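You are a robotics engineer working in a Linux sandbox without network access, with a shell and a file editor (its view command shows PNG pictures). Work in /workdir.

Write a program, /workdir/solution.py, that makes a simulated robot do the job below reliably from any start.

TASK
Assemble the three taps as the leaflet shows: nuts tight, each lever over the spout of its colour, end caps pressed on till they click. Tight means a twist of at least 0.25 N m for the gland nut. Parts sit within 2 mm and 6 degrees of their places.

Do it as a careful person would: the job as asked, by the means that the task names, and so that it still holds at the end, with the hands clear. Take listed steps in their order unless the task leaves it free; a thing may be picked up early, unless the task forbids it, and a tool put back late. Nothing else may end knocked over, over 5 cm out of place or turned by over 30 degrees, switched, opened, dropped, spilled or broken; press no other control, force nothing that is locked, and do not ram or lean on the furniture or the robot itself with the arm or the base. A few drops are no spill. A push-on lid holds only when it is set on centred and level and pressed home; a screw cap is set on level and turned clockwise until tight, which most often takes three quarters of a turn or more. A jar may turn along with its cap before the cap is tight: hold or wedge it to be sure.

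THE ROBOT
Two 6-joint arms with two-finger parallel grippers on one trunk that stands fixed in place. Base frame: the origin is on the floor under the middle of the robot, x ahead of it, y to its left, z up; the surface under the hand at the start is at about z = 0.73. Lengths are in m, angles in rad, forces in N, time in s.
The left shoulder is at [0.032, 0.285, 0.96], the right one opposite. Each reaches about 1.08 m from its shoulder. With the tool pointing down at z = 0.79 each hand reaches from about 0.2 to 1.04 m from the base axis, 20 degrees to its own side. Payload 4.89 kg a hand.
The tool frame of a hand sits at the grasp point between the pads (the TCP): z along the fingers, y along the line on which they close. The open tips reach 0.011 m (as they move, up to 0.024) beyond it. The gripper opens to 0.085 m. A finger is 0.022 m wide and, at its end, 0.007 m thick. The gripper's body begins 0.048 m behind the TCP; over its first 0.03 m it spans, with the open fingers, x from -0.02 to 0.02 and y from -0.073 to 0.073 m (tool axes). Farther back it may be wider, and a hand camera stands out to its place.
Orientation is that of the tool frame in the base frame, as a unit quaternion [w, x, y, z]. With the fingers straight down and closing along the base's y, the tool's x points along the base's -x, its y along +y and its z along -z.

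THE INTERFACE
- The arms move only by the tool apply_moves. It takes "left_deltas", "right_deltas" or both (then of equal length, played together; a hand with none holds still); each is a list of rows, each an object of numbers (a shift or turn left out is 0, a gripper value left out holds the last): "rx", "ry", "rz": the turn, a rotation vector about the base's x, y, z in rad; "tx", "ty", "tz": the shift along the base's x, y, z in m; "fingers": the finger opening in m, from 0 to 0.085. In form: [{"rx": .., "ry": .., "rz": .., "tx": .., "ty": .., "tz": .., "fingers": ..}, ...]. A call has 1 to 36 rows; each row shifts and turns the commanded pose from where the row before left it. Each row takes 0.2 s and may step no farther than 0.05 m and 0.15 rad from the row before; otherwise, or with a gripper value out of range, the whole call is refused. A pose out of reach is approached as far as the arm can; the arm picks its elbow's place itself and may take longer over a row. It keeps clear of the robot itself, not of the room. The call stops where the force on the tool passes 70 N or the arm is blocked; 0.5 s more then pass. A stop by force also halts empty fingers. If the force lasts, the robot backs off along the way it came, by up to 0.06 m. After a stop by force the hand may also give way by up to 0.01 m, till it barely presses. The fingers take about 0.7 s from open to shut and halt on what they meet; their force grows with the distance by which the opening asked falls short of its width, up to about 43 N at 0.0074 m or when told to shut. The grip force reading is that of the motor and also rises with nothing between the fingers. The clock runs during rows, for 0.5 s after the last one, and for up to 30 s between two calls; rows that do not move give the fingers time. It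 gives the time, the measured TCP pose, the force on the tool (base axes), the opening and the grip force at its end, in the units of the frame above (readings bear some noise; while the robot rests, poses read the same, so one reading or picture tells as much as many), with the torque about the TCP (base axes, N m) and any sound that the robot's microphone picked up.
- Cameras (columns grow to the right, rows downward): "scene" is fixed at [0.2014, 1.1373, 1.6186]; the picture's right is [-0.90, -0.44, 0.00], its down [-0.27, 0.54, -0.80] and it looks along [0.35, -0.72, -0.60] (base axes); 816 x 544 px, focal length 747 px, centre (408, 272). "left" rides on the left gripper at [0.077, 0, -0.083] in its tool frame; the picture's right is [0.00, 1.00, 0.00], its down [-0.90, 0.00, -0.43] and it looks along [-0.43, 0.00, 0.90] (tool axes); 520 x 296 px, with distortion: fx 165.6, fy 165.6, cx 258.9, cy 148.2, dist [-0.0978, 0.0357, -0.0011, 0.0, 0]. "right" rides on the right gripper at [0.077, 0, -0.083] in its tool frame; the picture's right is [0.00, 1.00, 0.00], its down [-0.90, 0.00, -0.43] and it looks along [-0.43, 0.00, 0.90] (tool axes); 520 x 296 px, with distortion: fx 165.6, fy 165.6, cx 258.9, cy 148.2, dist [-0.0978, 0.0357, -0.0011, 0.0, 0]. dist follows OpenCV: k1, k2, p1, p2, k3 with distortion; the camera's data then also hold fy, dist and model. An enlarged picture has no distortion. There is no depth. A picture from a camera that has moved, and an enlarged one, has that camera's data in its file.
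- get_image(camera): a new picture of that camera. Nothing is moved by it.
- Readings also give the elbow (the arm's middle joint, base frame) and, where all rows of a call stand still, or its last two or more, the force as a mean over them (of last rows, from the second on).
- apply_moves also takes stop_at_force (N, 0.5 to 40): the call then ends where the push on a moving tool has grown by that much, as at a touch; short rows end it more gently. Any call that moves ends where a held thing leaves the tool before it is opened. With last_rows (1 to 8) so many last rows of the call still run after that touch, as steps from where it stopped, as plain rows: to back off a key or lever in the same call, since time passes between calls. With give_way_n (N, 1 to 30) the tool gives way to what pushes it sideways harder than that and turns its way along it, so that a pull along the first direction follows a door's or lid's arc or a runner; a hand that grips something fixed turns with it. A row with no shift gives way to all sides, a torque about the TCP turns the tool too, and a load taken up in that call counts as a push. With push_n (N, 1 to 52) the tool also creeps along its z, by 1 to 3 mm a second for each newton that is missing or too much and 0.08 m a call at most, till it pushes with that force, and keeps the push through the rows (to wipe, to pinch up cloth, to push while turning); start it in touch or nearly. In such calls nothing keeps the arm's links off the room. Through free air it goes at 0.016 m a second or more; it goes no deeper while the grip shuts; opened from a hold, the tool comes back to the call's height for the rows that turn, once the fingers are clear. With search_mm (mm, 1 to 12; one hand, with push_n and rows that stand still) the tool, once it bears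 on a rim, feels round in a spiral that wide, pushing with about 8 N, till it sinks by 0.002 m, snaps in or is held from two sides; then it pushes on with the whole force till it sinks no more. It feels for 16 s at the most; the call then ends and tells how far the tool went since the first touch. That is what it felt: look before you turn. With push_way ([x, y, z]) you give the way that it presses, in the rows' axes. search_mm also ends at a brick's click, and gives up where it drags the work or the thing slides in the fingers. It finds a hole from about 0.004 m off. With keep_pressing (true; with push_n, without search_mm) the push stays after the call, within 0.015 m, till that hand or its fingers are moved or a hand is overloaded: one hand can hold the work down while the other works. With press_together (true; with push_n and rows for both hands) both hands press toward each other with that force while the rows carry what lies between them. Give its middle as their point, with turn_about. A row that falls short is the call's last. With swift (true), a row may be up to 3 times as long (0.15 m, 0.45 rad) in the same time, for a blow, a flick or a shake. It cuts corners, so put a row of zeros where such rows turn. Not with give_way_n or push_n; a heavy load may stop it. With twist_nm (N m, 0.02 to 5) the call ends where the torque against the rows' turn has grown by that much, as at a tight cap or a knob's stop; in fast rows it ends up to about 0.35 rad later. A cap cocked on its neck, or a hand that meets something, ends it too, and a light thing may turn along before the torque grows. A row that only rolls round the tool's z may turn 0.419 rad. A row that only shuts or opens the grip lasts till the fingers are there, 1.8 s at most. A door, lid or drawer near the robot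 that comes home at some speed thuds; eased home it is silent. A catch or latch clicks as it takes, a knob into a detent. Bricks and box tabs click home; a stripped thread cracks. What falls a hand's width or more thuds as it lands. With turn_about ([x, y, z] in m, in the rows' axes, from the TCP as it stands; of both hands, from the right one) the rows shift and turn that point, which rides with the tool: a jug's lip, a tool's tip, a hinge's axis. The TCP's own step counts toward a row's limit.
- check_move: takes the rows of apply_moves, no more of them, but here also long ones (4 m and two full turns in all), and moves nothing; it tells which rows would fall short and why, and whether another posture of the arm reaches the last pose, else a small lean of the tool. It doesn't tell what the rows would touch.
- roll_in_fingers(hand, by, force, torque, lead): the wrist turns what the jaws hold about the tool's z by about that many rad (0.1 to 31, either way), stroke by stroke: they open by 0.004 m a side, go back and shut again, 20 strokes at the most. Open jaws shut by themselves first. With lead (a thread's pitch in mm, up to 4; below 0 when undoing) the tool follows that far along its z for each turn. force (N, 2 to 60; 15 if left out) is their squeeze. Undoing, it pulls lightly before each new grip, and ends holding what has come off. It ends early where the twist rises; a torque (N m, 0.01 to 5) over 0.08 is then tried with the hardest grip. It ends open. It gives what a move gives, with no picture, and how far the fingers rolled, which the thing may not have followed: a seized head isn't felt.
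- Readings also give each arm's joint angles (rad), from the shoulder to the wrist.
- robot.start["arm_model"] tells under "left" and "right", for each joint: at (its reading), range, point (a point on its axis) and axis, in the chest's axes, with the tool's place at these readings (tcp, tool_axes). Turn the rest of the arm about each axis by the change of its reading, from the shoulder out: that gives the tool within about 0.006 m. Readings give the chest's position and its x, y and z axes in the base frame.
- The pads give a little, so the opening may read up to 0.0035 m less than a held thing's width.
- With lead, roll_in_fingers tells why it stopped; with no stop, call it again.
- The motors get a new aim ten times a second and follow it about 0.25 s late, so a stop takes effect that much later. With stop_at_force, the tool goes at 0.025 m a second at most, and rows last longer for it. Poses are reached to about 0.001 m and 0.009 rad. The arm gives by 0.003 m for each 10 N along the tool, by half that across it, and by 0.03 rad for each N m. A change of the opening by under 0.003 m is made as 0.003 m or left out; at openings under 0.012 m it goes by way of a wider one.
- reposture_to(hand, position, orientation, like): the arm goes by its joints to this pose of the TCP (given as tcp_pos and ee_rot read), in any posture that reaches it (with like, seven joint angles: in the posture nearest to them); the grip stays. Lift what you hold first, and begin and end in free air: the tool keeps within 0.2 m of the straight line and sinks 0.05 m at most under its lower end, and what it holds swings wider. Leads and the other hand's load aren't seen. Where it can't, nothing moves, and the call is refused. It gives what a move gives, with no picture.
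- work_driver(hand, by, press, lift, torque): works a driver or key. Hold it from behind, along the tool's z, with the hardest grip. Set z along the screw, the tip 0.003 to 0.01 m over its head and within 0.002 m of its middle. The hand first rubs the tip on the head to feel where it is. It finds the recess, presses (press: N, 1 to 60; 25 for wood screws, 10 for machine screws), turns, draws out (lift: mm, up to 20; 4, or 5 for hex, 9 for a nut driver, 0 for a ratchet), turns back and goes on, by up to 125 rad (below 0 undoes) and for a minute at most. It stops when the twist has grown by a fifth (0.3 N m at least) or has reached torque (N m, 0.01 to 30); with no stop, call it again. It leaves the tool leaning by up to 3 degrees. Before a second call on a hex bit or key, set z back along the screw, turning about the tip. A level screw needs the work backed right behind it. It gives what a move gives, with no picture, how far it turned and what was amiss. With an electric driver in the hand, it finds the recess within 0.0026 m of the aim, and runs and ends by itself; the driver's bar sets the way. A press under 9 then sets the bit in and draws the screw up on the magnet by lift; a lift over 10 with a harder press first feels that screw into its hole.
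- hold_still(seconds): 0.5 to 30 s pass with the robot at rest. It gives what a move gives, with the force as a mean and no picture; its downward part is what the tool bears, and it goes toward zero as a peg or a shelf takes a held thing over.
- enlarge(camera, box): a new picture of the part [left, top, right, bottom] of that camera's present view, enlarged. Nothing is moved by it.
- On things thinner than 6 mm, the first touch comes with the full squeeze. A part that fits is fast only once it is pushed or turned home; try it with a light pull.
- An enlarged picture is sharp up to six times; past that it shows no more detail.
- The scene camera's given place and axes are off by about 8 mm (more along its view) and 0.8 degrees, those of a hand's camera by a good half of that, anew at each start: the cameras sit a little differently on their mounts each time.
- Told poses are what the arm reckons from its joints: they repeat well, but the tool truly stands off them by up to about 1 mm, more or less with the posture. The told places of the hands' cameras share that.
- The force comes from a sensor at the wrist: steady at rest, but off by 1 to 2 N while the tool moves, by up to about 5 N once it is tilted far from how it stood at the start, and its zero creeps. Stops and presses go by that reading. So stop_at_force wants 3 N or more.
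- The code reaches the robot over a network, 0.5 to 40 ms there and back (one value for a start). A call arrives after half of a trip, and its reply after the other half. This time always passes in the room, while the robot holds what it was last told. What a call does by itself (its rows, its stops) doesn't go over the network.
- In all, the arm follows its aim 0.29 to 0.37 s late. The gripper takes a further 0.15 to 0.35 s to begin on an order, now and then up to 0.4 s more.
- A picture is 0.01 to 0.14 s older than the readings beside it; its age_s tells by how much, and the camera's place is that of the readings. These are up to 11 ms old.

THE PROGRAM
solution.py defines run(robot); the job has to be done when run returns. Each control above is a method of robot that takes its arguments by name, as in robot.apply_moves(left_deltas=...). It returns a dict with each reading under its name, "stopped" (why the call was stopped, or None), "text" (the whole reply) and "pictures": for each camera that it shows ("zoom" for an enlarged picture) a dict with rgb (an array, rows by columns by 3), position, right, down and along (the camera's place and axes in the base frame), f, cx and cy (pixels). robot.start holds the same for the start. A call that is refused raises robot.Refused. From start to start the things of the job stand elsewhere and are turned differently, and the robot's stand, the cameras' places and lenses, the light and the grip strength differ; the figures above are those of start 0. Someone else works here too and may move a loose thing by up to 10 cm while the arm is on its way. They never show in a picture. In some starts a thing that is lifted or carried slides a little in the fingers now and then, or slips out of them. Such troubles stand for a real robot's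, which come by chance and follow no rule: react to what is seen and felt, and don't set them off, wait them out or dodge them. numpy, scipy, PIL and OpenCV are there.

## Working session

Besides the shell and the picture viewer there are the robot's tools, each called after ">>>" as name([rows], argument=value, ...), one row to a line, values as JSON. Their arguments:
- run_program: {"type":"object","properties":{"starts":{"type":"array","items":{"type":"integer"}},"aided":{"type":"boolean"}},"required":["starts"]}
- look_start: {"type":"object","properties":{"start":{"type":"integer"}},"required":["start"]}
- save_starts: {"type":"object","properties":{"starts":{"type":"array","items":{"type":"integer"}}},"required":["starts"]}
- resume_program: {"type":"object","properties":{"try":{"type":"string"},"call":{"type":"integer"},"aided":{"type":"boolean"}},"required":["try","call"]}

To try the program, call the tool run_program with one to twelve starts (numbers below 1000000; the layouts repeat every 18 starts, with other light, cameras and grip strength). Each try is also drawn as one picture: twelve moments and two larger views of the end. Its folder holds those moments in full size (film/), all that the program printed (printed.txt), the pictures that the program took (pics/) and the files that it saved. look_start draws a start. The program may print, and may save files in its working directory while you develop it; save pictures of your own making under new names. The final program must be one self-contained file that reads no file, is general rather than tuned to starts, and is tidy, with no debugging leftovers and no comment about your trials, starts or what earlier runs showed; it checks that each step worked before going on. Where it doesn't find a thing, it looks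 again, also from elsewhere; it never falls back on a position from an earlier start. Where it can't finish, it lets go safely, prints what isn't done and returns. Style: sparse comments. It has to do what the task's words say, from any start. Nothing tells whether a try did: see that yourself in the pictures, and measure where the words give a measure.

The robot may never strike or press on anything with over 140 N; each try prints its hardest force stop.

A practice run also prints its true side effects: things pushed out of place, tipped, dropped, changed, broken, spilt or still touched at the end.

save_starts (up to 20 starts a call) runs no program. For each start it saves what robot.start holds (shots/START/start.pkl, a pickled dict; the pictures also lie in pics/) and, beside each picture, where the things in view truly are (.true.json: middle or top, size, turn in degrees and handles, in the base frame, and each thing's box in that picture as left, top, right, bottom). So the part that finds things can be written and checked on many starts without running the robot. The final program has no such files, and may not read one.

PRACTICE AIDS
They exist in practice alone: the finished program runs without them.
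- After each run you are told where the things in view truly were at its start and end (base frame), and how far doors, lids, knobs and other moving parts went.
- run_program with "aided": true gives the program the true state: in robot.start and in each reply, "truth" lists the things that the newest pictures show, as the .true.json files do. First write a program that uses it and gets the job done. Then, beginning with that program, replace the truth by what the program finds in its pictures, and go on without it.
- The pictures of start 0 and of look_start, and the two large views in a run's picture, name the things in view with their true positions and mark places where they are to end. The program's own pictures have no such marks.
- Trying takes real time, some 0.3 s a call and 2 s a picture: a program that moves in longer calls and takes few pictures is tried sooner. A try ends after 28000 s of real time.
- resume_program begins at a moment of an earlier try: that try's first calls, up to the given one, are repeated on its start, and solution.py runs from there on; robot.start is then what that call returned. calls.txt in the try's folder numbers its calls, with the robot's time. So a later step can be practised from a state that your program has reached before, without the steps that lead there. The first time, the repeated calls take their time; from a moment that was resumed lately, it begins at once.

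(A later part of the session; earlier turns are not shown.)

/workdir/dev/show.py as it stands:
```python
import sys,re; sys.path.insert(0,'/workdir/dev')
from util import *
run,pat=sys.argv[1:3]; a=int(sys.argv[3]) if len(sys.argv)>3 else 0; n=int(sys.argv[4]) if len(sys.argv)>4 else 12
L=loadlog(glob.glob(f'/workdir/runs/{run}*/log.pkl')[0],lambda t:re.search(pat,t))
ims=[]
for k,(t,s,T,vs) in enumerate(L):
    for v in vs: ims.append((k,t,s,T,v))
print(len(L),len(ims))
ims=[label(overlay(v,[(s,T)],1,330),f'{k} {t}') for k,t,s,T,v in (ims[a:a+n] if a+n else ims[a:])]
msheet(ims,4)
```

```bash
cd /workdir; awk '$1>=360 && $1<=800' runs/023_start153/trace.txt | grep -v -E '^ +[0-9]+ {6}[a-z]' | cut -c1-220 | head -90
```

```text
   361     {'push_n': 8} foot [  0.5   1.3 -10.8] F [0.4 2.6 1.3] o 16.0 g 40 
   363     {'push_n': 8} foot [  0.8   1.  -15.5] F [-0.2  3.1  1.7] o 16.0 g 40 
   364     {'push_n': 8} foot [  0.4   1.2 -21.3] F [0.1 3.3 1.9] o 16.0 g 40 
   366     {'push_n': 8} foot [  0.6   1.2 -27.1] F [0.2 4.4 2.8] o 16.0 g 40 
   368     {'push_n': 8} foot [  0.6   1.1 -27.2] F [-2.2  2.8  8.1] o 16.0 g 39 
   370     {'fingers': 0.0288} foot [  0.5   1.2 -27.2] F [-1.  -0.5  0.8] o 28.8 g 0 
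   371   seated 1 off [-0.3 -0.3  1.1] rot [ 0.1 -0.3  0.5] s1.24 through -0.06
   371 MOUNT cartridge 2  real 868 cpu 166
   379   measured cartridge [950.4 561.  740.8] tilt91 yaw-97 s1.15 w0.34 sh0.72 [0.55, 0.65] moved 1.3 
   379   pick left facing -8 pitch -117 open 29 cost 2.23
   385     {'stop_at_force': 5} tcp [936.3 562.6 756.9] F [-1.1 -0.5  0.7] o 28.8 g 0 
   387     {'fingers': 0.0} tcp [936.7 562.6 757.8] F [-0.4 -0.1  2.4] o 23.6 g 40 
   388     {'fingers': 0.0288} z 741.3 F [-1.2 -0.6  0.8] o 29.2 g 0 
   390 TROUBLE Missing('the cartridge was missed', array([1. , 0.6, 0.7])) 
   390 SEARCH [950.4 561.  740.8] 0
   397 parts: 17 mat [704.3 239.2] [348.7 917.5] leaflet [-210.  260.]
   397 MOUNT cartridge 2  real 913 cpu 186
   418   measured cartridge [948.4 542.3 740.5] tilt91 yaw81 s1.21 w0.35 sh0.75 [0.58, 0.68] moved 1.3 
   418   pick left facing -8 pitch -117 open 29 cost 2.22
   424     {'stop_at_force': 5} tcp [934.4 544.8 758. ] F [-1.8 -0.1  0.9] o 29.2 g 0 
   425     {'fingers': 0.0} tcp [934.4 544.8 758.5] F [-1.3 -0.8  2.6] o 24.0 g 40 
   426     {'fingers': 0.0288} z 741.0 F [-1.8 -0.1  0.9] o 28.4 g 0 
   428 TROUBLE Missing('the cartridge was missed', array([0.9, 0.5, 0.7])) 
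   428 SEARCH [948.4 542.3 740.5] 1
   437 parts: 19 mat [704.3 239.2] [348.7 917.5] leaflet [-210.  260.]
   437 MOUNT cartridge 2  real 971 cpu 214
   468   measured cartridge [950.3 559.7 740.7] tilt91 yaw-96 s1.18 w0.35 sh0.70 [0.55, 0.68] moved 0.8 
   468   pick left facing -7 pitch -117 open 29 cost 2.24
   474     {'stop_at_force': 5} tcp [937.5 561.9 758.4] F [-1.6  0.1  0.7] o 29.2 g 0 
   476     {'fingers': 0.0} tcp [937.5 561.8 759.2] F [-1.1  0.6  2.8] o 23.6 g 40 
   477     {'fingers': 0.0288} z 740.4 F [-1.3 -0.6  0.9] o 29.2 g 0 
   479 TROUBLE Missing('the cartridge was missed', array([1. , 0.6, 0.7])) 
   479 SEARCH [950.3 559.7 740.7] 2
   488 parts: 18 mat [704.3 239.2] [348.7 917.5] leaflet [-210.  260.]
   488 MOUNT cartridge 2  real 1023 cpu 242
   516   measured cartridge [947.7 541.8 741. ] tilt91 yaw-99 s1.17 w0.35 sh0.75 [0.56, 0.66] moved 0.7 
   516   pick left facing -8 pitch -117 open 29 cost 2.22
   522     {'stop_at_force': 5} tcp [934.3 543.2 756.9] F [-1.4  0.   1.1] o 28.8 g 0 
   524     {'fingers': 0.0} tcp [934.1 543.  757.4] F [-1.4 -0.6  2.6] o 23.6 g 39 
   526     {'fingers': 0.0288} z 741.9 F [-1.5 -0.2  0.8] o 29.2 g 0 
   528 TROUBLE Missing('the cartridge was missed', array([0.9, 0.5, 0.7])) 
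   533   seated FAIL 2 off [-0.1  1.4 24.8] rot [-2.   1.4  1.7] s0.41 through -9.00
   533 SURVEY 3
   596 parts: 19 mat [704.  239.6] [348.9 918.1] leaflet [-190.  280.]
   596 MOUNT cartridge 2  real 1208 cpu 363
   632   measured cartridge [948.2 544.8 741.1] tilt89 yaw-97 s1.13 w0.36 sh0.64 [0.57, 0.6] moved 0.6 
   632   pick left facing -7 pitch -126 open 29 cost 2.72
   640     {'stop_at_force': 5} tcp [929.  546.6 758. ] F [-1.8  0.   2.6] o 28.8 g 0 
   641     {'fingers': 0.0} tcp [929.8 547.5 758.1] F [-2.1  0.7  1. ] o 23.6 g 40 
   643     {'fingers': 0.0288} z 740.7 F [-1.8  0.5  0.6] o 29.2 g 0 
   645 TROUBLE Missing('the cartridge was missed', array([0.9, 0.5, 0.7])) 
   645 SEARCH [948.2 544.8 741.1] 4
   654 parts: 19 mat [704.  239.6] [348.9 918.1] leaflet [-190.  280.]
   654 MOUNT cartridge 2  real 1263 cpu 391
   685   measured cartridge [950.9 562.4 741.2] tilt91 yaw-96 s1.22 w0.33 sh0.79 [0.58, 0.7] moved 0.5 
   685   pick left facing -7 pitch -108 open 29 cost 2.31
   691     {'stop_at_force': 5} tcp [942.4 563.4 761.6] F [-1.  -0.1  1.1] o 28.4 g 0 
   693     {'fingers': 0.0} tcp [942.5 563.2 761.4] F [-1.5 -0.2  1.2] o 23.6 g 39 
   694     {'fingers': 0.0288} z 742.1 F [-1.5 -0.4  1.5] o 29.2 g 0 
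   696 TROUBLE Missing('the cartridge was missed', array([1. , 0.6, 0.7])) 
   696 SEARCH [950.9 562.4 741.2] 5
   704 parts: 18 mat [704.  239.6] [348.9 918.1] leaflet [-190.  280.]
   704 MOUNT cartridge 2  real 1313 cpu 419
   732   measured cartridge [948.8 543.9 741. ] tilt91 yaw-98 s1.08 w0.37 sh0.66 [0.54, 0.59] moved 1.1 
   732   pick left facing -2 pitch -108 open 29 cost 3.03
   738     {'stop_at_force': 5} tcp [946.1 551.6 763.2] F [-1.4  1.2  0.7] o 29.2 g 0 
   739     {'fingers': 0.0} tcp [946.  551.5 763.6] F [-0.8  0.6  1.9] o 15.6 g 40 
   741     {'stop_at_force': 12} z 753.1 F [-0.9  0.8 -0.4] o 15.6 g 39 
   743   held [38.1 -0.9 12.4] d [ 0.1 -0.9  0.1] tilt 109.1 score 0.60
   749   held [38.2 -0.9 12.4] d [ 0.1 -0.  -0. ] tilt 109.1 score 0.55
   753     {'stop_at_force': 4} z 751.5 F [-0.6  0.4  2. ] o 15.6 g 40 ['stopped in row 6 (left hand): touch']
   754     {'fingers': 0.0288} z 751.5 F [-0.6  0.7  1.4] o 28.8 g 0 
   756   set down left cartridge [819.5 530.7 751.7] tilt90 yaw127 s1.00 w-0.05 sh1.00
   762   measured cartridge [827.3 521.2 748.8] tilt89 yaw-56 s1.11 w0.35 sh1.66 [0.55, 0.61] moved 14.2 
   762   pick left facing -146 pitch -45 open 29 cost 1.20
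   769     {'stop_at_force': 5} tcp [818.7 515.  768.6] F [-1.6 -0.9  1.3] o 28.4 g 0 
   770     {'fingers': 0.0} tcp [818.6 515.  769. ] F [-1.1 -0.4  2.6] o 16.0 g 40 
   772     {'stop_at_force': 12} z 759.7 F [-1.6 -1.1 -0.5] o 16.0 g 40 
   774   held [18.5 -1.2 50. ] d [-0.8 -1.2  2.4] tilt 45.1 score 0.64
   780   held [17.8 -0.8 51.1] d [-0.7  0.4  1. ] tilt 45.2 score 0.61
   783     {'stop_at_force': 4} z 737.5 F [-0.8  0.8  1.3] o 16.0 g 40 ['stopped in row 6 (left hand): touch']
   784     {'fingers': 0.0288} z 737.5 F [-1.7  1.3  1. ] o 28.4 g 0 
   786   set down left cartridge [819.7 530.6 773.9] tilt0 yaw68 s1.00 w0.39 sh0.50
   791   measured cartridge [817.  531.9 772.7] tilt0 yaw65 s1.25 w0.41 sh0.57 [0.68, 0.63] moved 3.0 
   791   pick left facing -15 pitch 0 open 29 cost 0.04
   798     {'stop_at_force': 5} tcp [816.8 532.1 790.9] F [-0.8 -0.4  1. ] o 28.4 g 0 
   799     {'fingers': 0.0} tcp [816.8 532.2 791. ] F [-0.6 -0.4  1.2] o 15.6 g 40 
```

```bash
cd /workdir; grep -h -A1 "'fingers': 0.025}" runs/02[23]*/trace.txt | grep -v '^--' | sed -e "s/stopped in row/row/; s/; the commanded pose is now the measured one//; s/(left hand)//; s/  */ /g" | cut -c1-150 | paste - - | cut -c1-230
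```

```text
 325 {'fingers': 0.025} tcp [649.8 591. 763.5] F [-0.4 -0.5 0.7] o 26.0 g 5 	 326 {'stop_at_force': 12} z 749.9 F [-0.2 0.1 -0.8] o 26.0 g 5 
 363 {'fingers': 0.025} tcp [703.3 555.5 762.9] F [-0.7 0. 0.2] o 26.9 g 6 ['row 1 : the held thing left the tool']	 365 {'stop_at_force': 12} z 749.8 F [-0.2 0.1 -0.6] o 26.4 g 4 
 403 {'fingers': 0.025} tcp [734.9 785.9 763.1] F [-0.4 0.2 0.1] o 26.0 g 3 	 404 {'stop_at_force': 12} z 749.6 F [-0.2 0.2 -0.5] o 26.0 g 4 
 360 {'fingers': 0.025} tcp [899.8 101.4 762.3] F [0.2 0.3 0.5] o 27.0 g 3 	 362 {'stop_at_force': 12} z 749.1 F [ 0.3 0. -0.2] o 27.0 g 3 
 401 {'fingers': 0.025} tcp [993.8 491.9 764.1] F [0.3 0. 1.4] o 26.2 g 3 ['row 1 : the held thing left the tool']	 402 {'stop_at_force': 12} z 750.0 F [0.6 0.2 0.9] o 25.8 g 3 
 421 {'fingers': 0.025} tcp [872. 481.8 762.7] F [0.3 0. 1.4] o 26.2 g 3 	 423 {'stop_at_force': 12} z 748.6 F [ 0.2 0.2 -0.5] o 26.2 g 3 
 456 {'fingers': 0.025} tcp [1036. 442.7 757.2] F [ 0.4 -0.1 2.2] o 26.2 g 3 	 458 {'stop_at_force': 12} z 748.8 F [0.6 0.2 0.9] o 26.2 g 4 
 479 {'fingers': 0.025} tcp [813.3 461.6 763.4] F [ 0.4 -0.4 1.4] o 27.0 g 3 	 481 {'stop_at_force': 12} z 748.8 F [ 0.5 0.3 -0.2] o 27.0 g 3 
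 562 {'fingers': 0.025} tcp [865.7 546.4 763.7] F [-0.1 -1.1 1.8] o 26.7 g 4 	 563 {'stop_at_force': 12} z 749.7 F [ 0.4 -0.3 -0.5] o 26.7 g 3 
 598 {'fingers': 0.025} tcp [861.5 632.4 764. ] F [-0.4 -0.5 0.3] o 25.2 g 6 	 600 {'stop_at_force': 12} z 749.6 F [ 0.2 -0.7 -0.4] o 24.3 g 0 ['row 4 : the held thing left the tool']
 636 {'fingers': 0.025} tcp [861.9 632.4 763.8] F [ 0.2 -0.5 1.1] o 26.4 g 3 	 637 {'stop_at_force': 12} z 749.4 F [ 0.1 -0.1 -0.4] o 26.4 g 3 
 674 {'fingers': 0.025} tcp [980.1 401.5 763.9] F [ 0.3 0.1 -0.1] o 26.4 g 2 	 676 {'fingers': 0.0415} z 737.8 F [ 0.4 -0.1 0.2] o 41.1 g 0 
 711 {'fingers': 0.025} tcp [980.5 401.2 764.4] F [ 0. -1.1 1.3] o 26.4 g 3 	 712 {'stop_at_force': 12} z 749.1 F [ 0.2 -0.3 -0.5] o 26.4 g 3 
 733 {'fingers': 0.025} tcp [821.7 407.5 763.5] F [ 1.2 -2.1 3. ] o 26.7 g 3 	 734 {'stop_at_force': 12} z 748.8 F [ 0.2 -0.4 -0.3] o 26.4 g 3 
 785 {'fingers': 0.025} tcp [859.2 254.1 763.7] F [-0.3 -0.9 1.7] o 26.7 g 2 	 787 {'stop_at_force': 12} z 750.2 F [ 0.2 0. -0.2] o 26.7 g 3 
 310 {'fingers': 0.025} tcp [854.8 548.3 763.3] F [ 0.2 -0.1 1.2] o 26.2 g 4 	 312 {'stop_at_force': 12} z 748.4 F [ 0. 0.2 -0.4] o 26.2 g 4 
 342 {'fingers': 0.025} tcp [946.3 369.1 763.1] F [ 0.1 -0.3 0.6] o 26.2 g 4 	 344 {'stop_at_force': 12} z 750.0 F [ 0.3 0. -0.2] o 26.2 g 4 
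 405 {'fingers': 0.025} tcp [817.5 652.4 758.6] F [-0.1 -1.8 0.5] o 26.2 g 4 	 407 {'stop_at_force': 12} z 746.1 F [ 0.5 -1.4 -0.9] o 26.2 g 4 
 353 {'fingers': 0.025} tcp [798.1 594.6 762.9] F [0.4 0.8 0.6] o 25.8 g 4 	 355 {'stop_at_force': 12} z 749.5 F [ 0.2 0.7 -0.3] o 25.8 g 4 
 388 {'fingers': 0.025} tcp [822.4 407.7 764.6] F [0.1 0.9 0.3] o 24.3 g 18 	 388 {'stop_at_force': 12} z 747.3 F [ 0. 0.8 -0.5] o 25.1 g 0 ['row 3 : the held thing left the tool']
 423 {'fingers': 0.025} tcp [822.6 408.9 763.6] F [-0.1 0.7 0.2] o 26.2 g 3 	 425 {'stop_at_force': 12} z 750.4 F [-0.1 0.4 -0.5] o 26.2 g 4 
 461 {'fingers': 0.025} tcp [917.3 299.6 764.1] F [0.1 0.2 0.3] o 26.2 g 4 	 462 {'stop_at_force': 12} z 750.4 F [ 0.4 0.3 -0.4] o 26.2 g 4 
 832 {'fingers': 0.025} tcp [648.8 639.6 764.5] F [-0.9 0.3 1.6] o 26.0 g 4 	 834 {'stop_at_force': 12} z 750.3 F [-0.3 -0.3 -0.2] o 26.0 g 5 
 874 {'fingers': 0.025} tcp [772.9 456.6 763.6] F [-0.7 -0.1 2.1] o 26.4 g 4 	 876 {'stop_at_force': 12} z 749.2 F [-0.9 0.3 0. ] o 26.0 g 4 
 906 {'fingers': 0.025} tcp [795.8 628.4 762.8] F [-0.9 0.5 1.6] o 26.0 g 4 	 908 {'stop_at_force': 12} z 749.1 F [-0.7 -0.3 0. ] o 26.0 g 4 
 334 {'fingers': 0.025} tcp [773.1 664.7 764.9] F [ 0.8 -0.1 1. ] o 25.6 g 4 	 336 {'stop_at_force': 12} z 750.2 F [ 0.1 0.2 -0.5] o 25.6 g 4 
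 426 {'fingers': 0.025} tcp [883.8 359.3 763.4] F [-0.2 0.2 0.3] o 26.4 g 4 ['row 1 : the held thing left the tool']	 428 {'stop_at_force': 12} z 751.1 F [ 0.1 0.1 -0.2] o 24.3 g 0 ['row 4 : the held thing left the tool']
 468 {'fingers': 0.025} tcp [883.7 357.6 764.2] F [-0.3 0.3 0.5] o 26.4 g 4 ['row 1 : the held thing left the tool']	 470 {'stop_at_force': 12} z 751.2 F [-0.3 0.1 -0.3] o 26.4 g 4 
 501 {'fingers': 0.025} tcp [905.3 666.4 764.6] F [-0.1 0.1 1.2] o 26.4 g 4 	 503 {'stop_at_force': 12} z 750.7 F [ 0.3 -0.2 -0.2] o 26.4 g 4 
 398 {'fingers': 0.025} tcp [705. 399.7 763.4] F [ 0. -0.1 -0.2] o 25.8 g 4 	 400 {'stop_at_force': 12} z 749.6 F [ 0.1 -0.4 -0.9] o 25.8 g 4 
 431 {'fingers': 0.025} tcp [827. 359.4 765. ] F [0.3 0.6 0.1] o 25.8 g 3 	 432 {'stop_at_force': 12} z 749.8 F [ 0.1 0.1 -0.8] o 25.8 g 3 
 473 {'fingers': 0.025} tcp [869.9 305.8 763.5] F [ 0.3 -0.4 0. ] o 25.8 g 4 	 474 {'stop_at_force': 12} z 749.4 F [ 0.1 0.2 -1. ] o 25.8 g 3 
 295 {'fingers': 0.025} tcp [686.8 688.7 763.3] F [ 0.2 -0.5 0. ] o 25.5 g 3 	 296 {'stop_at_force': 12} z 750.5 F [-0.6 -0.4 -0.4] o 25.5 g 4 
 333 {'fingers': 0.025} tcp [742.1 452.2 764.8] F [ 0. -0.2 1.5] o 26.0 g 5 	 334 {'stop_at_force': 12} z 749.8 F [ 0.1 -0.9 -0.9] o 26.0 g 4 
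 368 {'fingers': 0.025} tcp [865.2 524.8 763.4] F [ 0.3 -0.7 0.3] o 26.0 g 5 	 370 {'stop_at_force': 12} z 750.5 F [ 0.6 -1.1 -1. ] o 26.0 g 4 
 346 {'fingers': 0.025} tcp [730.4 473.5 763.9] F [-0.4 -0.1 0.5] o 26.4 g 3 	 347 {'stop_at_force': 12} z 749.5 F [-0.1 0. -0.5] o 26.4 g 3 
 378 {'fingers': 0.025} tcp [819.4 481.7 764. ] F [-0.4 0.3 0.7] o 26.7 g 3 	 379 {'stop_at_force': 12} z 750.0 F [ 0.1 0. -0.8] o 26.7 g 4 
 413 {'fingers': 0.025} tcp [872.5 349.5 762.8] F [-0.4 0. 0.1] o 26.4 g 3 	 414 {'stop_at_force': 12} z 749.5 F [-0.2 0.1 -0.4] o 26.4 g 3 
 310 {'fingers': 0.025} tcp [686.2 419. 763.7] F [0.1 0. 0. ] o 26.4 g 4 	 312 {'stop_at_force': 12} z 749.8 F [ 0.2 0.1 -0.8] o 26.4 g 4 
 343 {'fingers': 0.025} tcp [772. 692.7 763. ] F [0.2 0.2 0.3] o 26.8 g 4 	 345 {'stop_at_force': 12} z 748.7 F [ 0. 0.1 -0.8] o 26.4 g 3 
 380 {'fingers': 0.025} tcp [720.7 772.6 759.1] F [0.2 0.3 1.7] o 26.4 g 3 	 382 {'stop_at_force': 12} z 748.8 F [ 0.1 -0.1 0.5] o 26.4 g 3 
 368 {'fingers': 0.025} tcp [745.7 543.9 763.9] F [0.8 0.3 1.2] o 26.4 g 3 	 370 {'stop_at_force': 12} z 749.7 F [0.9 0.3 0.2] o 26.4 g 4 
 403 {'fingers': 0.025} tcp [849.3 398.7 763.8] F [0. 0.2 1.2] o 26.4 g 4 	 405 {'stop_at_force': 12} z 748.6 F [0.9 0.6 0.2] o 26.4 g 3 
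 439 {'fingers': 0.025} tcp [864.3 618.4 763. ] F [0.8 0.1 0.3] o 34.8 g 0 ['row 1 : the held thing left the tool']	 440 {'fingers': 0.0415} z 737.8 F [0.2 0.1 0.6] o 41.2 g 0 
 473 {'fingers': 0.025} tcp [864.5 619.3 763. ] F [0.6 0.7 0. ] o 27.6 g 0 ['row 1 : the held thing left the tool']	 474 {'fingers': 0.0415} z 737.6 F [0.2 0.9 0.4] o 41.6 g 0 
 511 {'fingers': 0.025} tcp [862.9 619. 764.5] F [0.9 0. 1.3] o 25.6 g 3 	 513 {'stop_at_force': 12} z 750.2 F [0.8 0.6 0.1] o 25.6 g 4 
 365 {'fingers': 0.025} tcp [774.4 422.1 764.6] F [ 0.6 -0.3 1.3] o 25.9 g 4 	 366 {'stop_at_force': 12} z 750.8 F [ 1. -0.4 -0.3] o 25.9 g 4 
 398 {'fingers': 0.025} tcp [914.1 280.6 764.1] F [ 0.2 -0.5 1. ] o 25.9 g 4 	 400 {'stop_at_force': 12} z 749.5 F [ 0.6 -0.5 -0.7] o 25.9 g 4 
 433 {'fingers': 0.025} tcp [966.1 352.5 763.5] F [0.8 0.2 0.1] o 25.9 g 3 	 434 {'stop_at_force': 12} z 750.2 F [ 0.6 -0.4 -0.4] o 25.9 g 3 
```

```bash
cd /workdir; awk '$1>=425 && $1<=530' runs/023_start160/trace.txt | grep -v -E '^ +[0-9]+ {6}[a-z]' | cut -c1-220; echo; awk '$1>=355 && $1<=480' runs/023_start154/trace.txt | grep -v -E '^ +[0-9]+ {6}(cart|gland|collar|lever|end)' | cut -c1-220
```

```text
   426   seated 1 off [-0.5  0.1  0.2] rot [ 0.2 -0.2  0. ] s0.81 through 0.14
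   426 MOUNT sealing ring 2  real 880 cpu 155
   433   measured sealing ring [864.4 618.5 741.8] tilt0 yaw0 s0.77 w-0.09 sh0.45 [0.49, 0.64] moved 0.1 
   433   pick left facing 15 pitch 0 open 42 cost 0.00
   437     {'stop_at_force': 5} tcp [864.4 618.6 763.1] F [0.4 0.  0.4] o 41.2 g 0 
   439     {'fingers': 0.025} tcp [864.3 618.4 763. ] F [0.8 0.1 0.3] o 34.8 g 0 ['stopped in row 1 (left hand): the held thing left the tool; the commanded pose is now the measured one']
   440     {'fingers': 0.0415} z 737.8 F [0.2 0.1 0.6] o 41.2 g 0 
   442 TROUBLE Missing('the sealing ring was missed', array([0.9, 0.6, 0.7])) 
   442 SEARCH [864.4 618.5 741.8] 0
   449 parts: 13 mat [804.4 194. ] [351.7 919. ] leaflet [-260.  210.]
   449 MOUNT sealing ring 2  real 921 cpu 169
   466   measured sealing ring [864.4 619.  741.8] tilt0 yaw-0 s0.77 w-0.08 sh0.45 [0.51, 0.63] moved 0.3 
   466   pick left facing 15 pitch 0 open 42 cost 0.00
   470     {'stop_at_force': 5} tcp [864.6 619.6 763.4] F [ 0.5  0.5 -0.4] o 41.2 g 0 
   473     {'fingers': 0.025} tcp [864.5 619.3 763. ] F [0.6 0.7 0. ] o 27.6 g 0 ['stopped in row 1 (left hand): the held thing left the tool; the commanded pose is now the measured one']
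   474     {'fingers': 0.0415} z 737.6 F [0.2 0.9 0.4] o 41.6 g 0 
   476 TROUBLE Missing('the sealing ring was missed', array([0.9, 0.6, 0.7])) 
   476 SEARCH [864.4 619.  741.8] 1
   483 parts: 13 mat [804.4 194. ] [351.7 919. ] leaflet [-260.  210.]
   483 MOUNT sealing ring 2  real 965 cpu 188
   506   measured sealing ring [863.8 619.8 742.6] tilt0 yaw0 s0.79 w-0.08 sh0.45 [0.55, 0.62] moved 0.6 
   506   pick left facing 15 pitch 0 open 42 cost 0.00
   510     {'stop_at_force': 5} tcp [863.  619.  764.3] F [0.8 0.1 1.2] o 41.6 g 0 
   511     {'fingers': 0.025} tcp [862.9 619.  764.5] F [0.9 0.  1.3] o 25.6 g 3 
   513     {'stop_at_force': 12} z 750.2 F [0.8 0.6 0.1] o 25.6 g 4 
   514   held [-0.4  0.8 25.6] d [ 0.6  0.8 -0.4] tilt 0.5 score 0.56
   522   tap True off [-0.2 -0.1  0. ] rot [0.  0.  0.6] score 0.68
   522   held [-0.1  0.8 25.2] d [ 0.3  0.  -0.4] tilt 0.7 score 0.57

   355     {'push_n': 8} foot [-0.   0.3  0.5] F [-2.5  0.2  7.9] o 27.9 g 13 
   356     {'fingers': 0.0415} foot [-0.1  0.2  0.6] F [0.  0.4 0.3] o 41.6 g 0 
   358   seated 1 off [0.1 0.3 0.3] rot [ 0.1  0.  -0. ] s0.83 through 0.18
   358 MOUNT sealing ring 1  real 801 cpu 126
   364   measured sealing ring [870.3 299.8 743.3] tilt1 yaw-0 s0.57 w0.04 sh0.27 [0.5, 0.34] moved 1.0 FAIL
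   364 TROUBLE Missing('the sealing ring is not where it was', array([0.9, 0.3, 0.7])) 
   364 SEARCH [870.7 298.9 741.1] 0
   374 parts: 16 mat [749.6 221.7] [352.1 919.3] leaflet [-220.  250.]
   374      sealing ring [906.5 665.3 741.4] tilt0 yaw0 s0.96 w-0.02 sh0.44
   374      sealing ring [870.3 299.7 741.7] tilt0 yaw-0 s0.94 w0.06 sh0.58
   374 MOUNT sealing ring 1  real 849 cpu 138
   390   measured sealing ring [864.9 295.6 743.9] tilt8 yaw0 s0.14 w-0.10 sh0.58 [0.14, 0.06] moved 6.3 FAIL
   390 TROUBLE Missing('the sealing ring is not where it was', array([0.9, 0.3, 0.7])) 
   390 SEARCH [870.3 299.7 741.7] 1
   401 parts: 16 mat [749.6 221.7] [352.1 919.3] leaflet [-220.  250.]
   401      sealing ring [884.8 359.2 741.5] tilt0 yaw-0 s1.07 w0.06 sh0.58
   401      sealing ring [906.5 665.3 741.4] tilt0 yaw0 s0.96 w-0.02 sh0.44
   401 MOUNT sealing ring 1  real 892 cpu 154
   420   measured sealing ring [884.5 359.4 743. ] tilt0 yaw-0 s0.84 w0.05 sh0.48 [0.69, 0.55] moved 0.4 
   420   pick left facing -15 pitch 0 open 42 cost 0.02
   424     {'stop_at_force': 5} tcp [883.6 359.2 764.2] F [-0.1 -0.3  0.2] o 41.2 g 0 
   426     {'fingers': 0.025} tcp [883.8 359.3 763.4] F [-0.2  0.2  0.3] o 26.4 g 4 ['stopped in row 1 (left hand): the held thing left the tool; the commanded pose is now the measured one']
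   428     {'stop_at_force': 12} z 751.1 F [ 0.1  0.1 -0.2] o 24.3 g 0 ['stopped in row 4 (left hand): the held thing left the tool; the commanded pose is now the measured one']
   428 TROUBLE Trouble('the sealing ring is not in the hand as it was') 
   429     {'seconds': 1} z 751.2 F [-0.1 -0.3 -0.2] o 24.9 g 0 
   430     {'fingers': 0.0415} z 751.2 F [0.1 0.3 0. ] o 42.0 g 0 
   432   unloaded [883.8 359.3 775.7]
   432 SEARCH [883.8 359.3 775.7] 2
   440 parts: 21 mat [749.6 221.7] [352.1 919.3] leaflet [-220.  250.]
   440      sealing ring [884.1 357.4 741.1] tilt0 yaw-0 s1.06 w0.06 sh0.53
   440      sealing ring [906.5 665.3 741.4] tilt0 yaw0 s0.96 w-0.02 sh0.44
   440      sealing ring [801.9 192.2 758.5] tilt97 yaw-180 s0.75 w-0.05 sh0.28
   440      sealing ring [803.3 291.8 758.6] tilt95 yaw180 s0.74 w-0.04 sh0.32
   440      sealing ring [806.5 229.  750. ] tilt0 yaw0 s0.71 w0.04 sh0.64
   440      sealing ring [802.7 271.1 761.1] tilt93 yaw180 s0.63 w-0.04 sh0.20
   440      sealing ring [753.9 328.4 759.8] tilt92 yaw-90 s0.56 w0.06 sh0.63
   440 MOUNT sealing ring 1  real 947 cpu 174
   462   measured sealing ring [884.  357.9 743.3] tilt0 yaw-0 s0.86 w0.06 sh0.49 [0.7, 0.57] moved 0.5 
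   462   pick left facing -15 pitch 0 open 42 cost 0.02
   466     {'stop_at_force': 5} tcp [884.  357.6 765. ] F [0.3 0.4 0.9] o 41.6 g 0 
   468     {'fingers': 0.025} tcp [883.7 357.6 764.2] F [-0.3  0.3  0.5] o 26.4 g 4 ['stopped in row 1 (left hand): the held thing left the tool; the commanded pose is now the measured one']
   470     {'stop_at_force': 12} z 751.2 F [-0.3  0.1 -0.3] o 26.4 g 4 
   471   held [ 0.1 -1.1 25. ] d [ 0.2 -1.1 -0.1] tilt 0.2 score 0.55
   476   tap True off [-0.4  0.1  0. ] rot [-0.  -0.   0.2] score 0.60
   476   held [-0.  -1.1 25.1] d [-0.1 -0.   0.1] tilt 0.3 score 0.59
```

```bash
cd /workdir; f(){ echo "== $1"; awk -v a=$2 -v b=$3 '$1>=a && $1<=b' runs/023_start$1/trace.txt | grep -v -E "^ +[0-9]+ {6}($4)" | cut -c1-200; }; f 151 358 412 'cart|gland|collar|lever|end'; f 156 495 560 'cart|seal|collar|lever|end'; f 161 272 325 'seal|gland|collar|lever|end'; grep -E 'cartridge \[' runs/023_start161/trace.txt | head -8;  grep -E 'gland nut \[' runs/023_start156/trace.txt | head -20
```

```text
== 151
   360     {'stop_at_force': 5.0} foot [ 0.6  0.1 22.3] F [0.6 0.1 0.1] o 28.8 g 16 ['stopped in row 13 (left hand): touch']
   361     {'push_n': 8} foot [ 0.4 -0.1  6.8] F [ 0.  -0.1  0.3] o 28.8 g 16 
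   363     {'push_n': 8} foot [0.2 0.6 0.6] F [-1.8  1.5  6.3] o 28.8 g 15 
   365     {'push_n': 8} foot [0.2 0.7 0.5] F [-1.4  1.1  7.6] o 28.8 g 15 
   366     {'fingers': 0.0415} foot [-0.1  0.8  0.5] F [ 0.2  0.3 -0.2] o 41.3 g 0 
   368   seated 1 off [ 0.4  0.1 -0.2] rot [ 0.1  0.  -0. ] s0.93 through 0.19
   368 MOUNT sealing ring 2  real 791 cpu 120
   368 TROUBLE Missing('the sealing ring cannot be taken where it lies', array([0.8, 0.6, 0.7])) 
   368 SEARCH [817. 645. 737.] 0
   378 parts: 14 mat [796.9 177.5] [349.6 916.8] leaflet [-260.  210.]
   378      sealing ring [817.2 644.5 733.5] tilt0 yaw0 s0.90 w0.04 sh0.18
   378 MOUNT sealing ring 2  real 834 cpu 137
   398   measured sealing ring [817.  645.3 738.8] tilt21 yaw-0 s0.96 w-0.04 sh0.27 [0.75, 0.66] moved 0.7 
   398   pick left facing 88 pitch 0 open 42 cost 0.12
   404     {'stop_at_force': 5} tcp [817.5 652.3 758.2] F [ 0.  -1.8 -0.4] o 41.9 g 0 
   405     {'fingers': 0.025} tcp [817.5 652.4 758.6] F [-0.1 -1.8  0.5] o 26.2 g 4 
   407     {'stop_at_force': 12} z 746.1 F [ 0.5 -1.4 -0.9] o 26.2 g 4 
   408   held [ 0.4 -0.6 24.9] d [ 0.8 -0.6 -0.3] tilt 0.5 score 0.67
== 156
   495   seated 1 off [ 0.5 -0.6  0.6] rot [0.2 0.4 0. ] s0.95 through 0.18
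   495 MOUNT gland nut 0  real 953 cpu 148
   502   measured gland nut [516.6 434.3 746.5] tilt19 yaw-0 s0.93 w0.37 sh0.47 [0.83, 0.68] moved 5.7 
   502 TROUBLE Missing('the gland nut cannot be taken where it lies', array([0.5, 0.4, 0.7])) 
   502 SEARCH [516.6 434.3 746.5] 0
   513 parts: 14 mat [698.5 165.2] [349.2 917.1] leaflet [-280.  190.]
   513      gland nut [568.5 358.3 746.7] tilt1 yaw0 s1.17 w0.35 sh3.86
   513      gland nut [565.7 291.4 747.3] tilt0 yaw0 s1.06 w0.32 sh1.49
   513      gland nut [516.4 434.  745.2] tilt16 yaw-0 s0.93 w0.36 sh2.08
   513 MOUNT gland nut 0  real 977 cpu 161
   530   measured gland nut [568.1 358.4 748.5] tilt0 yaw-0 s1.01 w0.38 sh1.86 [0.87, 0.77] moved 0.5 
   530   pick left facing -45 pitch 0 open 56 cost 0.07
   535     {'stop_at_force': 5} tcp [568.3 358.5 762.5] F [ 0.4  0.5 -0.3] o 56.4 g 0 
   537     {'fingers': 0.0} tcp [568.3 358.6 762.8] F [ 0.5  0.6 -0.2] o 42.2 g 34 
   538     {'stop_at_force': 12} z 750.6 F [ 0.1 -0.2 -1.9] o 42.2 g 34 
   540   held [ 0.2  0.1 24.6] d [0.3 0.1 0.4] tilt 0.7 score 0.67
   545   tap True off [-0.   0.7  0. ] rot [0.  0.  0.8] score 0.67
   545   held [-0.1  0.1 24.9] d [-0.3 -0.   0.3] tilt 1.0 score 0.73
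   553     {'stop_at_force': 5.0} foot [-0.3  0.1 -3.6] F [ 0.6  0.3 -0.7] o 41.5 g 33 ['stopped in row 20 (left hand): touch']
   555     {'push_n': 8} foot [-0.3  0.1 -3.6] F [-1.6  0.6  7.9] o 41.5 g 33 
== 161
   281   measured cartridge [907.7 217.9 773.8] tilt0 yaw41 s1.26 w0.43 sh0.73 [0.66, 0.65] moved 0.5 
   281 TROUBLE Missing('the cartridge cannot be taken where it lies', array([0.9, 0.2, 0.8])) 
   281 SEARCH [907.7 217.9 773.8] 0
   300 parts: 18 mat [779.6 193. ] [349.1 919. ] leaflet [-200.  270.]
   300      cartridge [908.  217.8 773.6] tilt0 yaw41 s1.08 w0.44 sh0.92
   300 MOUNT cartridge 2  real 806 cpu 156
   322   measured cartridge [907.9 217.9 774.2] tilt0 yaw41 s1.05 w0.43 sh0.71 [0.57, 0.53] moved 0.3 
   322   pick left facing -75 pitch 0 open 29 cost 0.14
   149      cartridge [863.1 583.1 773.4] tilt1 yaw58 s1.34 w0.47 sh0.63
   149      cartridge [908.1 217.9 773.6] tilt0 yaw36 s1.26 w0.50 sh0.96
   149      cartridge [827.  650.3 773.7] tilt0 yaw45 s1.15 w0.43 sh0.87
   149      cartridge [896.6 215.2 773.6] tilt0 yaw-0 s0.66 w0.33 sh0.40
   196   measured cartridge [827.2 650.6 774.1] tilt0 yaw44 s1.06 w0.41 sh0.38 [0.55, 0.55] moved 0.4 
   231   measured cartridge [863.  583.1 774. ] tilt0 yaw58 s1.10 w0.43 sh0.57 [0.5, 0.62] moved 0.7 
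   281   measured cartridge [907.7 217.9 773.8] tilt0 yaw41 s1.26 w0.43 sh0.73 [0.66, 0.65] moved 0.5 
   300      cartridge [908.  217.8 773.6] tilt0 yaw41 s1.08 w0.44 sh0.92
   145      gland nut [565.6 290.8 746.8] tilt0 yaw0 s1.08 w0.35 sh2.20
   145      gland nut [568.4 358.1 746.8] tilt0 yaw-0 s1.07 w0.35 sh2.87
   145      gland nut [514.1 434.5 739.8] tilt0 yaw-0 s1.04 w0.35 sh0.82
   502   measured gland nut [516.6 434.3 746.5] tilt19 yaw-0 s0.93 w0.37 sh0.47 [0.83, 0.68] moved 5.7 
   513      gland nut [568.5 358.3 746.7] tilt1 yaw0 s1.17 w0.35 sh3.86
   513      gland nut [565.7 291.4 747.3] tilt0 yaw0 s1.06 w0.32 sh1.49
   513      gland nut [516.4 434.  745.2] tilt16 yaw-0 s0.93 w0.36 sh2.08
   530   measured gland nut [568.1 358.4 748.5] tilt0 yaw-0 s1.01 w0.38 sh1.86 [0.87, 0.77] moved 0.5 
   671   measured gland nut [565.5 291.4 748. ] tilt0 yaw0 s1.05 w0.36 sh1.78 [0.9, 0.8] moved 0.2 
   809   measured gland nut [516.7 434.4 746.2] tilt19 yaw-0 s0.97 w0.37 sh1.64 [0.9, 0.7] moved 0.9 
```

```bash
cd /workdir; cat dev/fake.py dev/surv.py; python3 dev/show.py 023_start154 'measure seal' 0 8
```

```text
import sys; sys.path.insert(0,'/workdir/dev')
from util import *
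class R:
    Refused=KeyError
def mkpart(kind,T,colour=0):
    p=Part.__new__(Part); p.kind=kind; p.T=T; p.score=1; p.warmth=colour; return p
def mkjob(layout,taps,mat,span):
    r=R(); r.start=pickle.load(open(f'/workdir/shots/{layout}/start.pkl','rb'))
    j=Job(r); b=j.bench
    b.mat.T=pose([*mat,MAT_TOP]); b.mat.half=np.array([.175,.4595]); b.leaflet_span=span
    b.set_taps(np.array(taps)); return j
import sys,re; sys.path.insert(0,'/workdir/dev')
from util import *
def load_survey(run):
    """bench and tile views of a run's first survey"""
    d=glob.glob(f'/workdir/runs/{run}')[0]; tr=open(d+'/trace.txt').read()
    num=lambda s:np.array([float(x) for x in s.split()])*1e-3
    m={}
    for side,a,b in re.findall(r'calibrated (\w+) \[(.*?)\] \[(.*?)\]',tr): m.setdefault(side,(num(a),num(b)))
    views=[]
    calls=open(d+'/calls.txt').read().split('\n')
    fs=sorted(glob.glob(d+'/pics/*zoom.png'))[:15]
    nr=sum(json.load(open(f[:-4]+'.json'))['along'][1]>0.02 and json.load(open(f[:-4]+'.json'))['position'][1]<0.2 or json.load(open(f[:-4]+'.json'))['position'][1]<-0.1 for f in fs)
    for f in fs:
        j=json.load(open(f[:-4]+'.json'))
        side='right' if len(views)<nr else 'left'
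        v=loadview(f,m[side][0] if side in m else np.zeros(6)); v.side=side; v.name=f[-12:-9]
        if len(views)>=15: break
        views.append(v)
    bench=Bench(Mat(np.array([[0,0],[1,1],[0,1.]])))
    bench.set_taps(m['left'][1].reshape(3,3))
    for v in views: v.hiders=[(BAR,bench.bar)]
    bench.survey_floor(views)
    return bench,views
def truth(start):
    return json.load(open(f'/workdir/shots/{start%18}/pics/000_scene.true.json'))['things']

def report(st,bench):
    tr=truth(st); out=[]; used=set()
    for t in tr[1:]:
        c=np.array(t['centre']); near=[p for p in bench.parts if p.kind.name.split()[-1] in t['name'] and apart(p.middle,c)<0.012]
        if not near: out.append('MISS %s %s'%(t['name'],c))
        elif t['name']=='tap cartridge' and (near[0].tilt>1)!=(c[2]<.76): out.append('POSE %s'%c)
    o={}
    for p in sorted(bench.parts,key=lambda p:(KINDS.index(p.kind),-p.score)): o.setdefault(p.kind.name[-6:],[]).append('%.2f'%p.score+('t%.0f'%(p.tilt/DEG) if p.tilt>.06 else ''))
    print(st,' | '.join(k+' '+' '.join(v) for k,v in o.items()),out,flush=True)
if __name__=='__main__':
    for run in sys.argv[1:]:
        t=time.time(); bench,views=load_survey(run); bench.note_parts(views); print(''.join(v.side[0] for v in views),'%.0fs'%(time.time()-t),end=' '); report(int(run.split('start')[1]),bench)
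6 12
```

View /tmp/m.png

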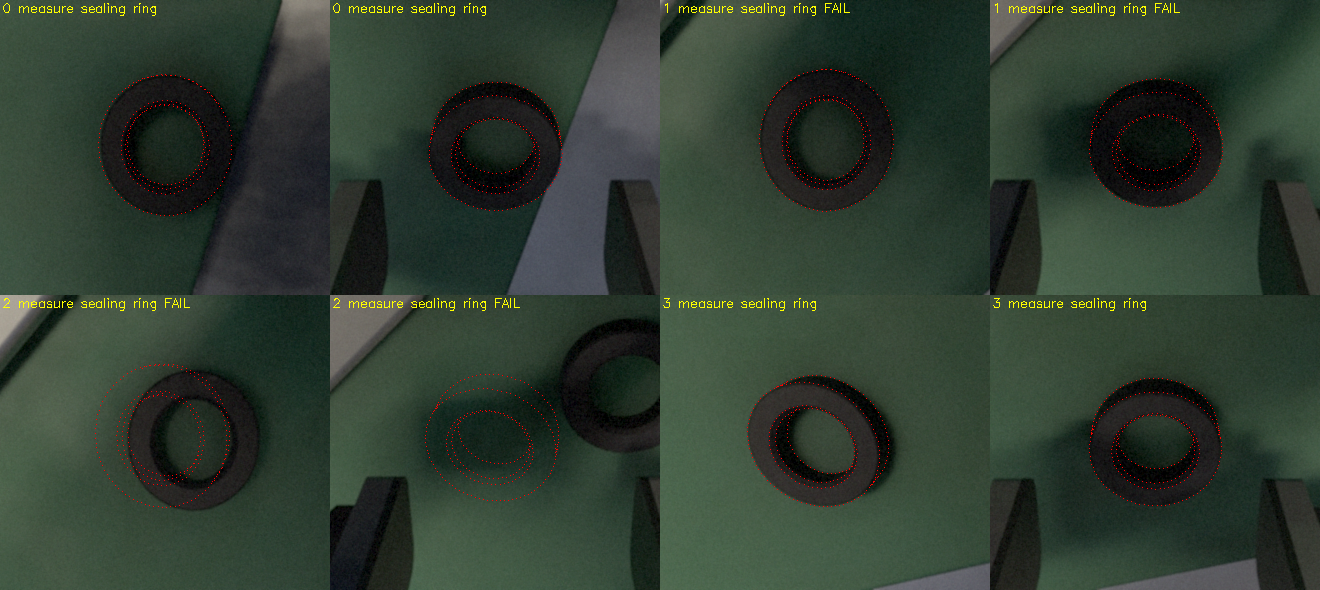

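```bash
cd /workdir; awk '$1>=800 && $1<=870' runs/023_start156/trace.txt | cut -c1-200 | head -24; sed -n '/ parts: /,/MOUNT/p' runs/023_start156/trace.txt | head -30 | cut -c1-120; grep calibrated runs/023_start156/trace.txt
```

```text
   800     {'by': 25, 'force': 25, 'torque': 0.4, 'lead': 2} tcp [735.1 164.1 845.6] F [ 0.  -0.1 -0.3] o 61.9 g 0 ['fingers rolled: 0.0', 'strokes: 2', 'stopped: the twist at the wrist rose to the to
   801     {'fingers': 0.0619} tcp [735.1 164.1 845.5] F [ 0.   0.  -0.5] o 61.9 g 0 
   803   seated 1 off [-0.5 -0.6  0.5] rot [ 0.5 -0.  -0. ] s0.99 through 0.11
   803 MOUNT gland nut 2  real 1252 cpu 166
   809   measured gland nut [516.7 434.4 746.2] tilt19 yaw-0 s0.97 w0.37 sh1.64 [0.9, 0.7] moved 0.9 
   809   pick left facing 1 pitch 0 open 56 cost 0.00
   813     {'stop_at_force': 5} tcp [511.9 434.4 759.4] F [0.1 0.1 0.4] o 56.1 g 0 
   815     {'fingers': 0.0} tcp [511.9 434.5 759.4] F [0.3 0.3 0.2] o 42.5 g 33 
   817     {'stop_at_force': 12} z 749.3 F [-0.1  0.2 -0.7] o 42.5 g 34 
   818   held [-0.1  0.1 24.3] d [0.3 0.1 0.3] tilt 0.6 score 0.72
   825   tap True off [0.6 0.3 0. ] rot [-0.  -0.  -0.3] score 0.65
   825   held [-0.3  0.1 24.5] d [-0.2  0.   0.2] tilt 0.8 score 0.72
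   832     {'stop_at_force': 5.0} foot [ 0.8  1.1 -3.7] F [2.2 1.8 0.6] o 41.5 g 32 ['stopped in row 20 (left hand): touch']
   834     {'push_n': 8} foot [ 0.8  1.1 -3.7] F [0.7 2.4 6.7] o 41.5 g 32 
    78 parts: 9 mat [697.9 162.6] [354.8 913.1] leaflet [-280.  190.]
    78      collar [ 837.4 -278.4  742.3] tilt0 yaw-0 s0.96 w0.02 sh3.09
    78      collar [ 712.8 -299.9  739.7] tilt16 yaw0 s0.95 w-0.05 sh0.28
    78      collar [855.4  86.5 741.9] tilt0 yaw-0 s0.90 w-0.02 sh0.79
    78      lever [ 636.4 -226.3  742.2] tilt1 yaw-167 s1.11 w0.26 sh2.31
    78      lever [ 708.5 -137.2  743.1] tilt0 yaw-74 s1.03 w0.01 sh1.93
    78      lever [848.7   4.5 742.6] tilt0 yaw-58 s1.00 w-0.33 sh1.44
    78      end cap [ 589.1 -251.1  742.7] tilt0 yaw-0 s0.88 w0.01 sh2.01
    78      end cap [ 609.7 -149.7  742.9] tilt0 yaw0 s0.78 w0.02 sh2.58
    78      end cap [626.   -5.  742.8] tilt0 yaw0 s0.78 w-0.01 sh2.51
   145 calibrated right [-0.6  1.4 -5.1  1.2  2.4 -8.7] [ 588.7 -250.5  738.4]
   145 parts: 22 mat [698.5 165.2] [349.2 917.1] leaflet [-280.  190.]
   145      cartridge [816.7 263.9 773.5] tilt1 yaw131 s1.37 w0.38 sh0.60
   145      cartridge [792.5 471.5 773.6] tilt1 yaw62 s1.23 w0.37 sh0.56
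   145      cartridge [953.7 507.9 739.6] tilt93 yaw100 s0.98 w0.39 sh0.83
   145      cartridge [797.3 483.9 773.8] tilt0 yaw14 s0.75 w0.28 sh0.43
   145      sealing ring [826.4 359.9 741. ] tilt0 yaw-0 s1.14 w0.01 sh0.61
   145      sealing ring [705.1 399.8 741.6] tilt0 yaw-0 s1.14 w-0.01 sh0.50
   145      sealing ring [869.1 306.6 741. ] tilt0 yaw-0 s1.07 w-0.01 sh0.40
   145      gland nut [565.6 290.8 746.8] tilt0 yaw0 s1.08 w0.35 sh2.20
   145      gland nut [568.4 358.1 746.8] tilt0 yaw-0 s1.07 w0.35 sh2.87
   145      gland nut [514.1 434.5 739.8] tilt0 yaw-0 s1.04 w0.35 sh0.82
   145      collar [852.7  87.8 742.8] tilt0 yaw-0 s1.03 w0.02 sh1.42
   145      collar [ 835.9 -279.9  743.1] tilt0 yaw0 s1.03 w-0.03 sh0.80
   145      collar [ 712.  -300.   739.6] tilt16 yaw0 s0.96 w-0.05 sh0.28
   145      lever [ 634.  -226.9  743.3] tilt1 yaw-167 s1.11 w0.26 sh2.31
   145      lever [846.7   4.1 743.3] tilt0 yaw-58 s1.07 w-0.35 sh1.51
   145      lever [ 708.5 -139.1  744.2] tilt0 yaw-74 s1.05 w0.01 sh1.94
   145      lever [486.3 695.7 739.9] tilt9 yaw-150 s0.65 w-0.10 sh0.46
   145      lever [490.3 400.6 741.3] tilt9 yaw-92 s0.61 w0.01 sh1.17
    78 calibrated left [ 1.9  4.5 -5.  -2.1  7.7  3.4] [733.3 260.  825.7 733.6 164.8 825.7 734.   69.6 825.7]
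   145 calibrated right [-0.6  1.4 -5.1  1.2  2.4 -8.7] [ 588.7 -250.5  738.4]
```

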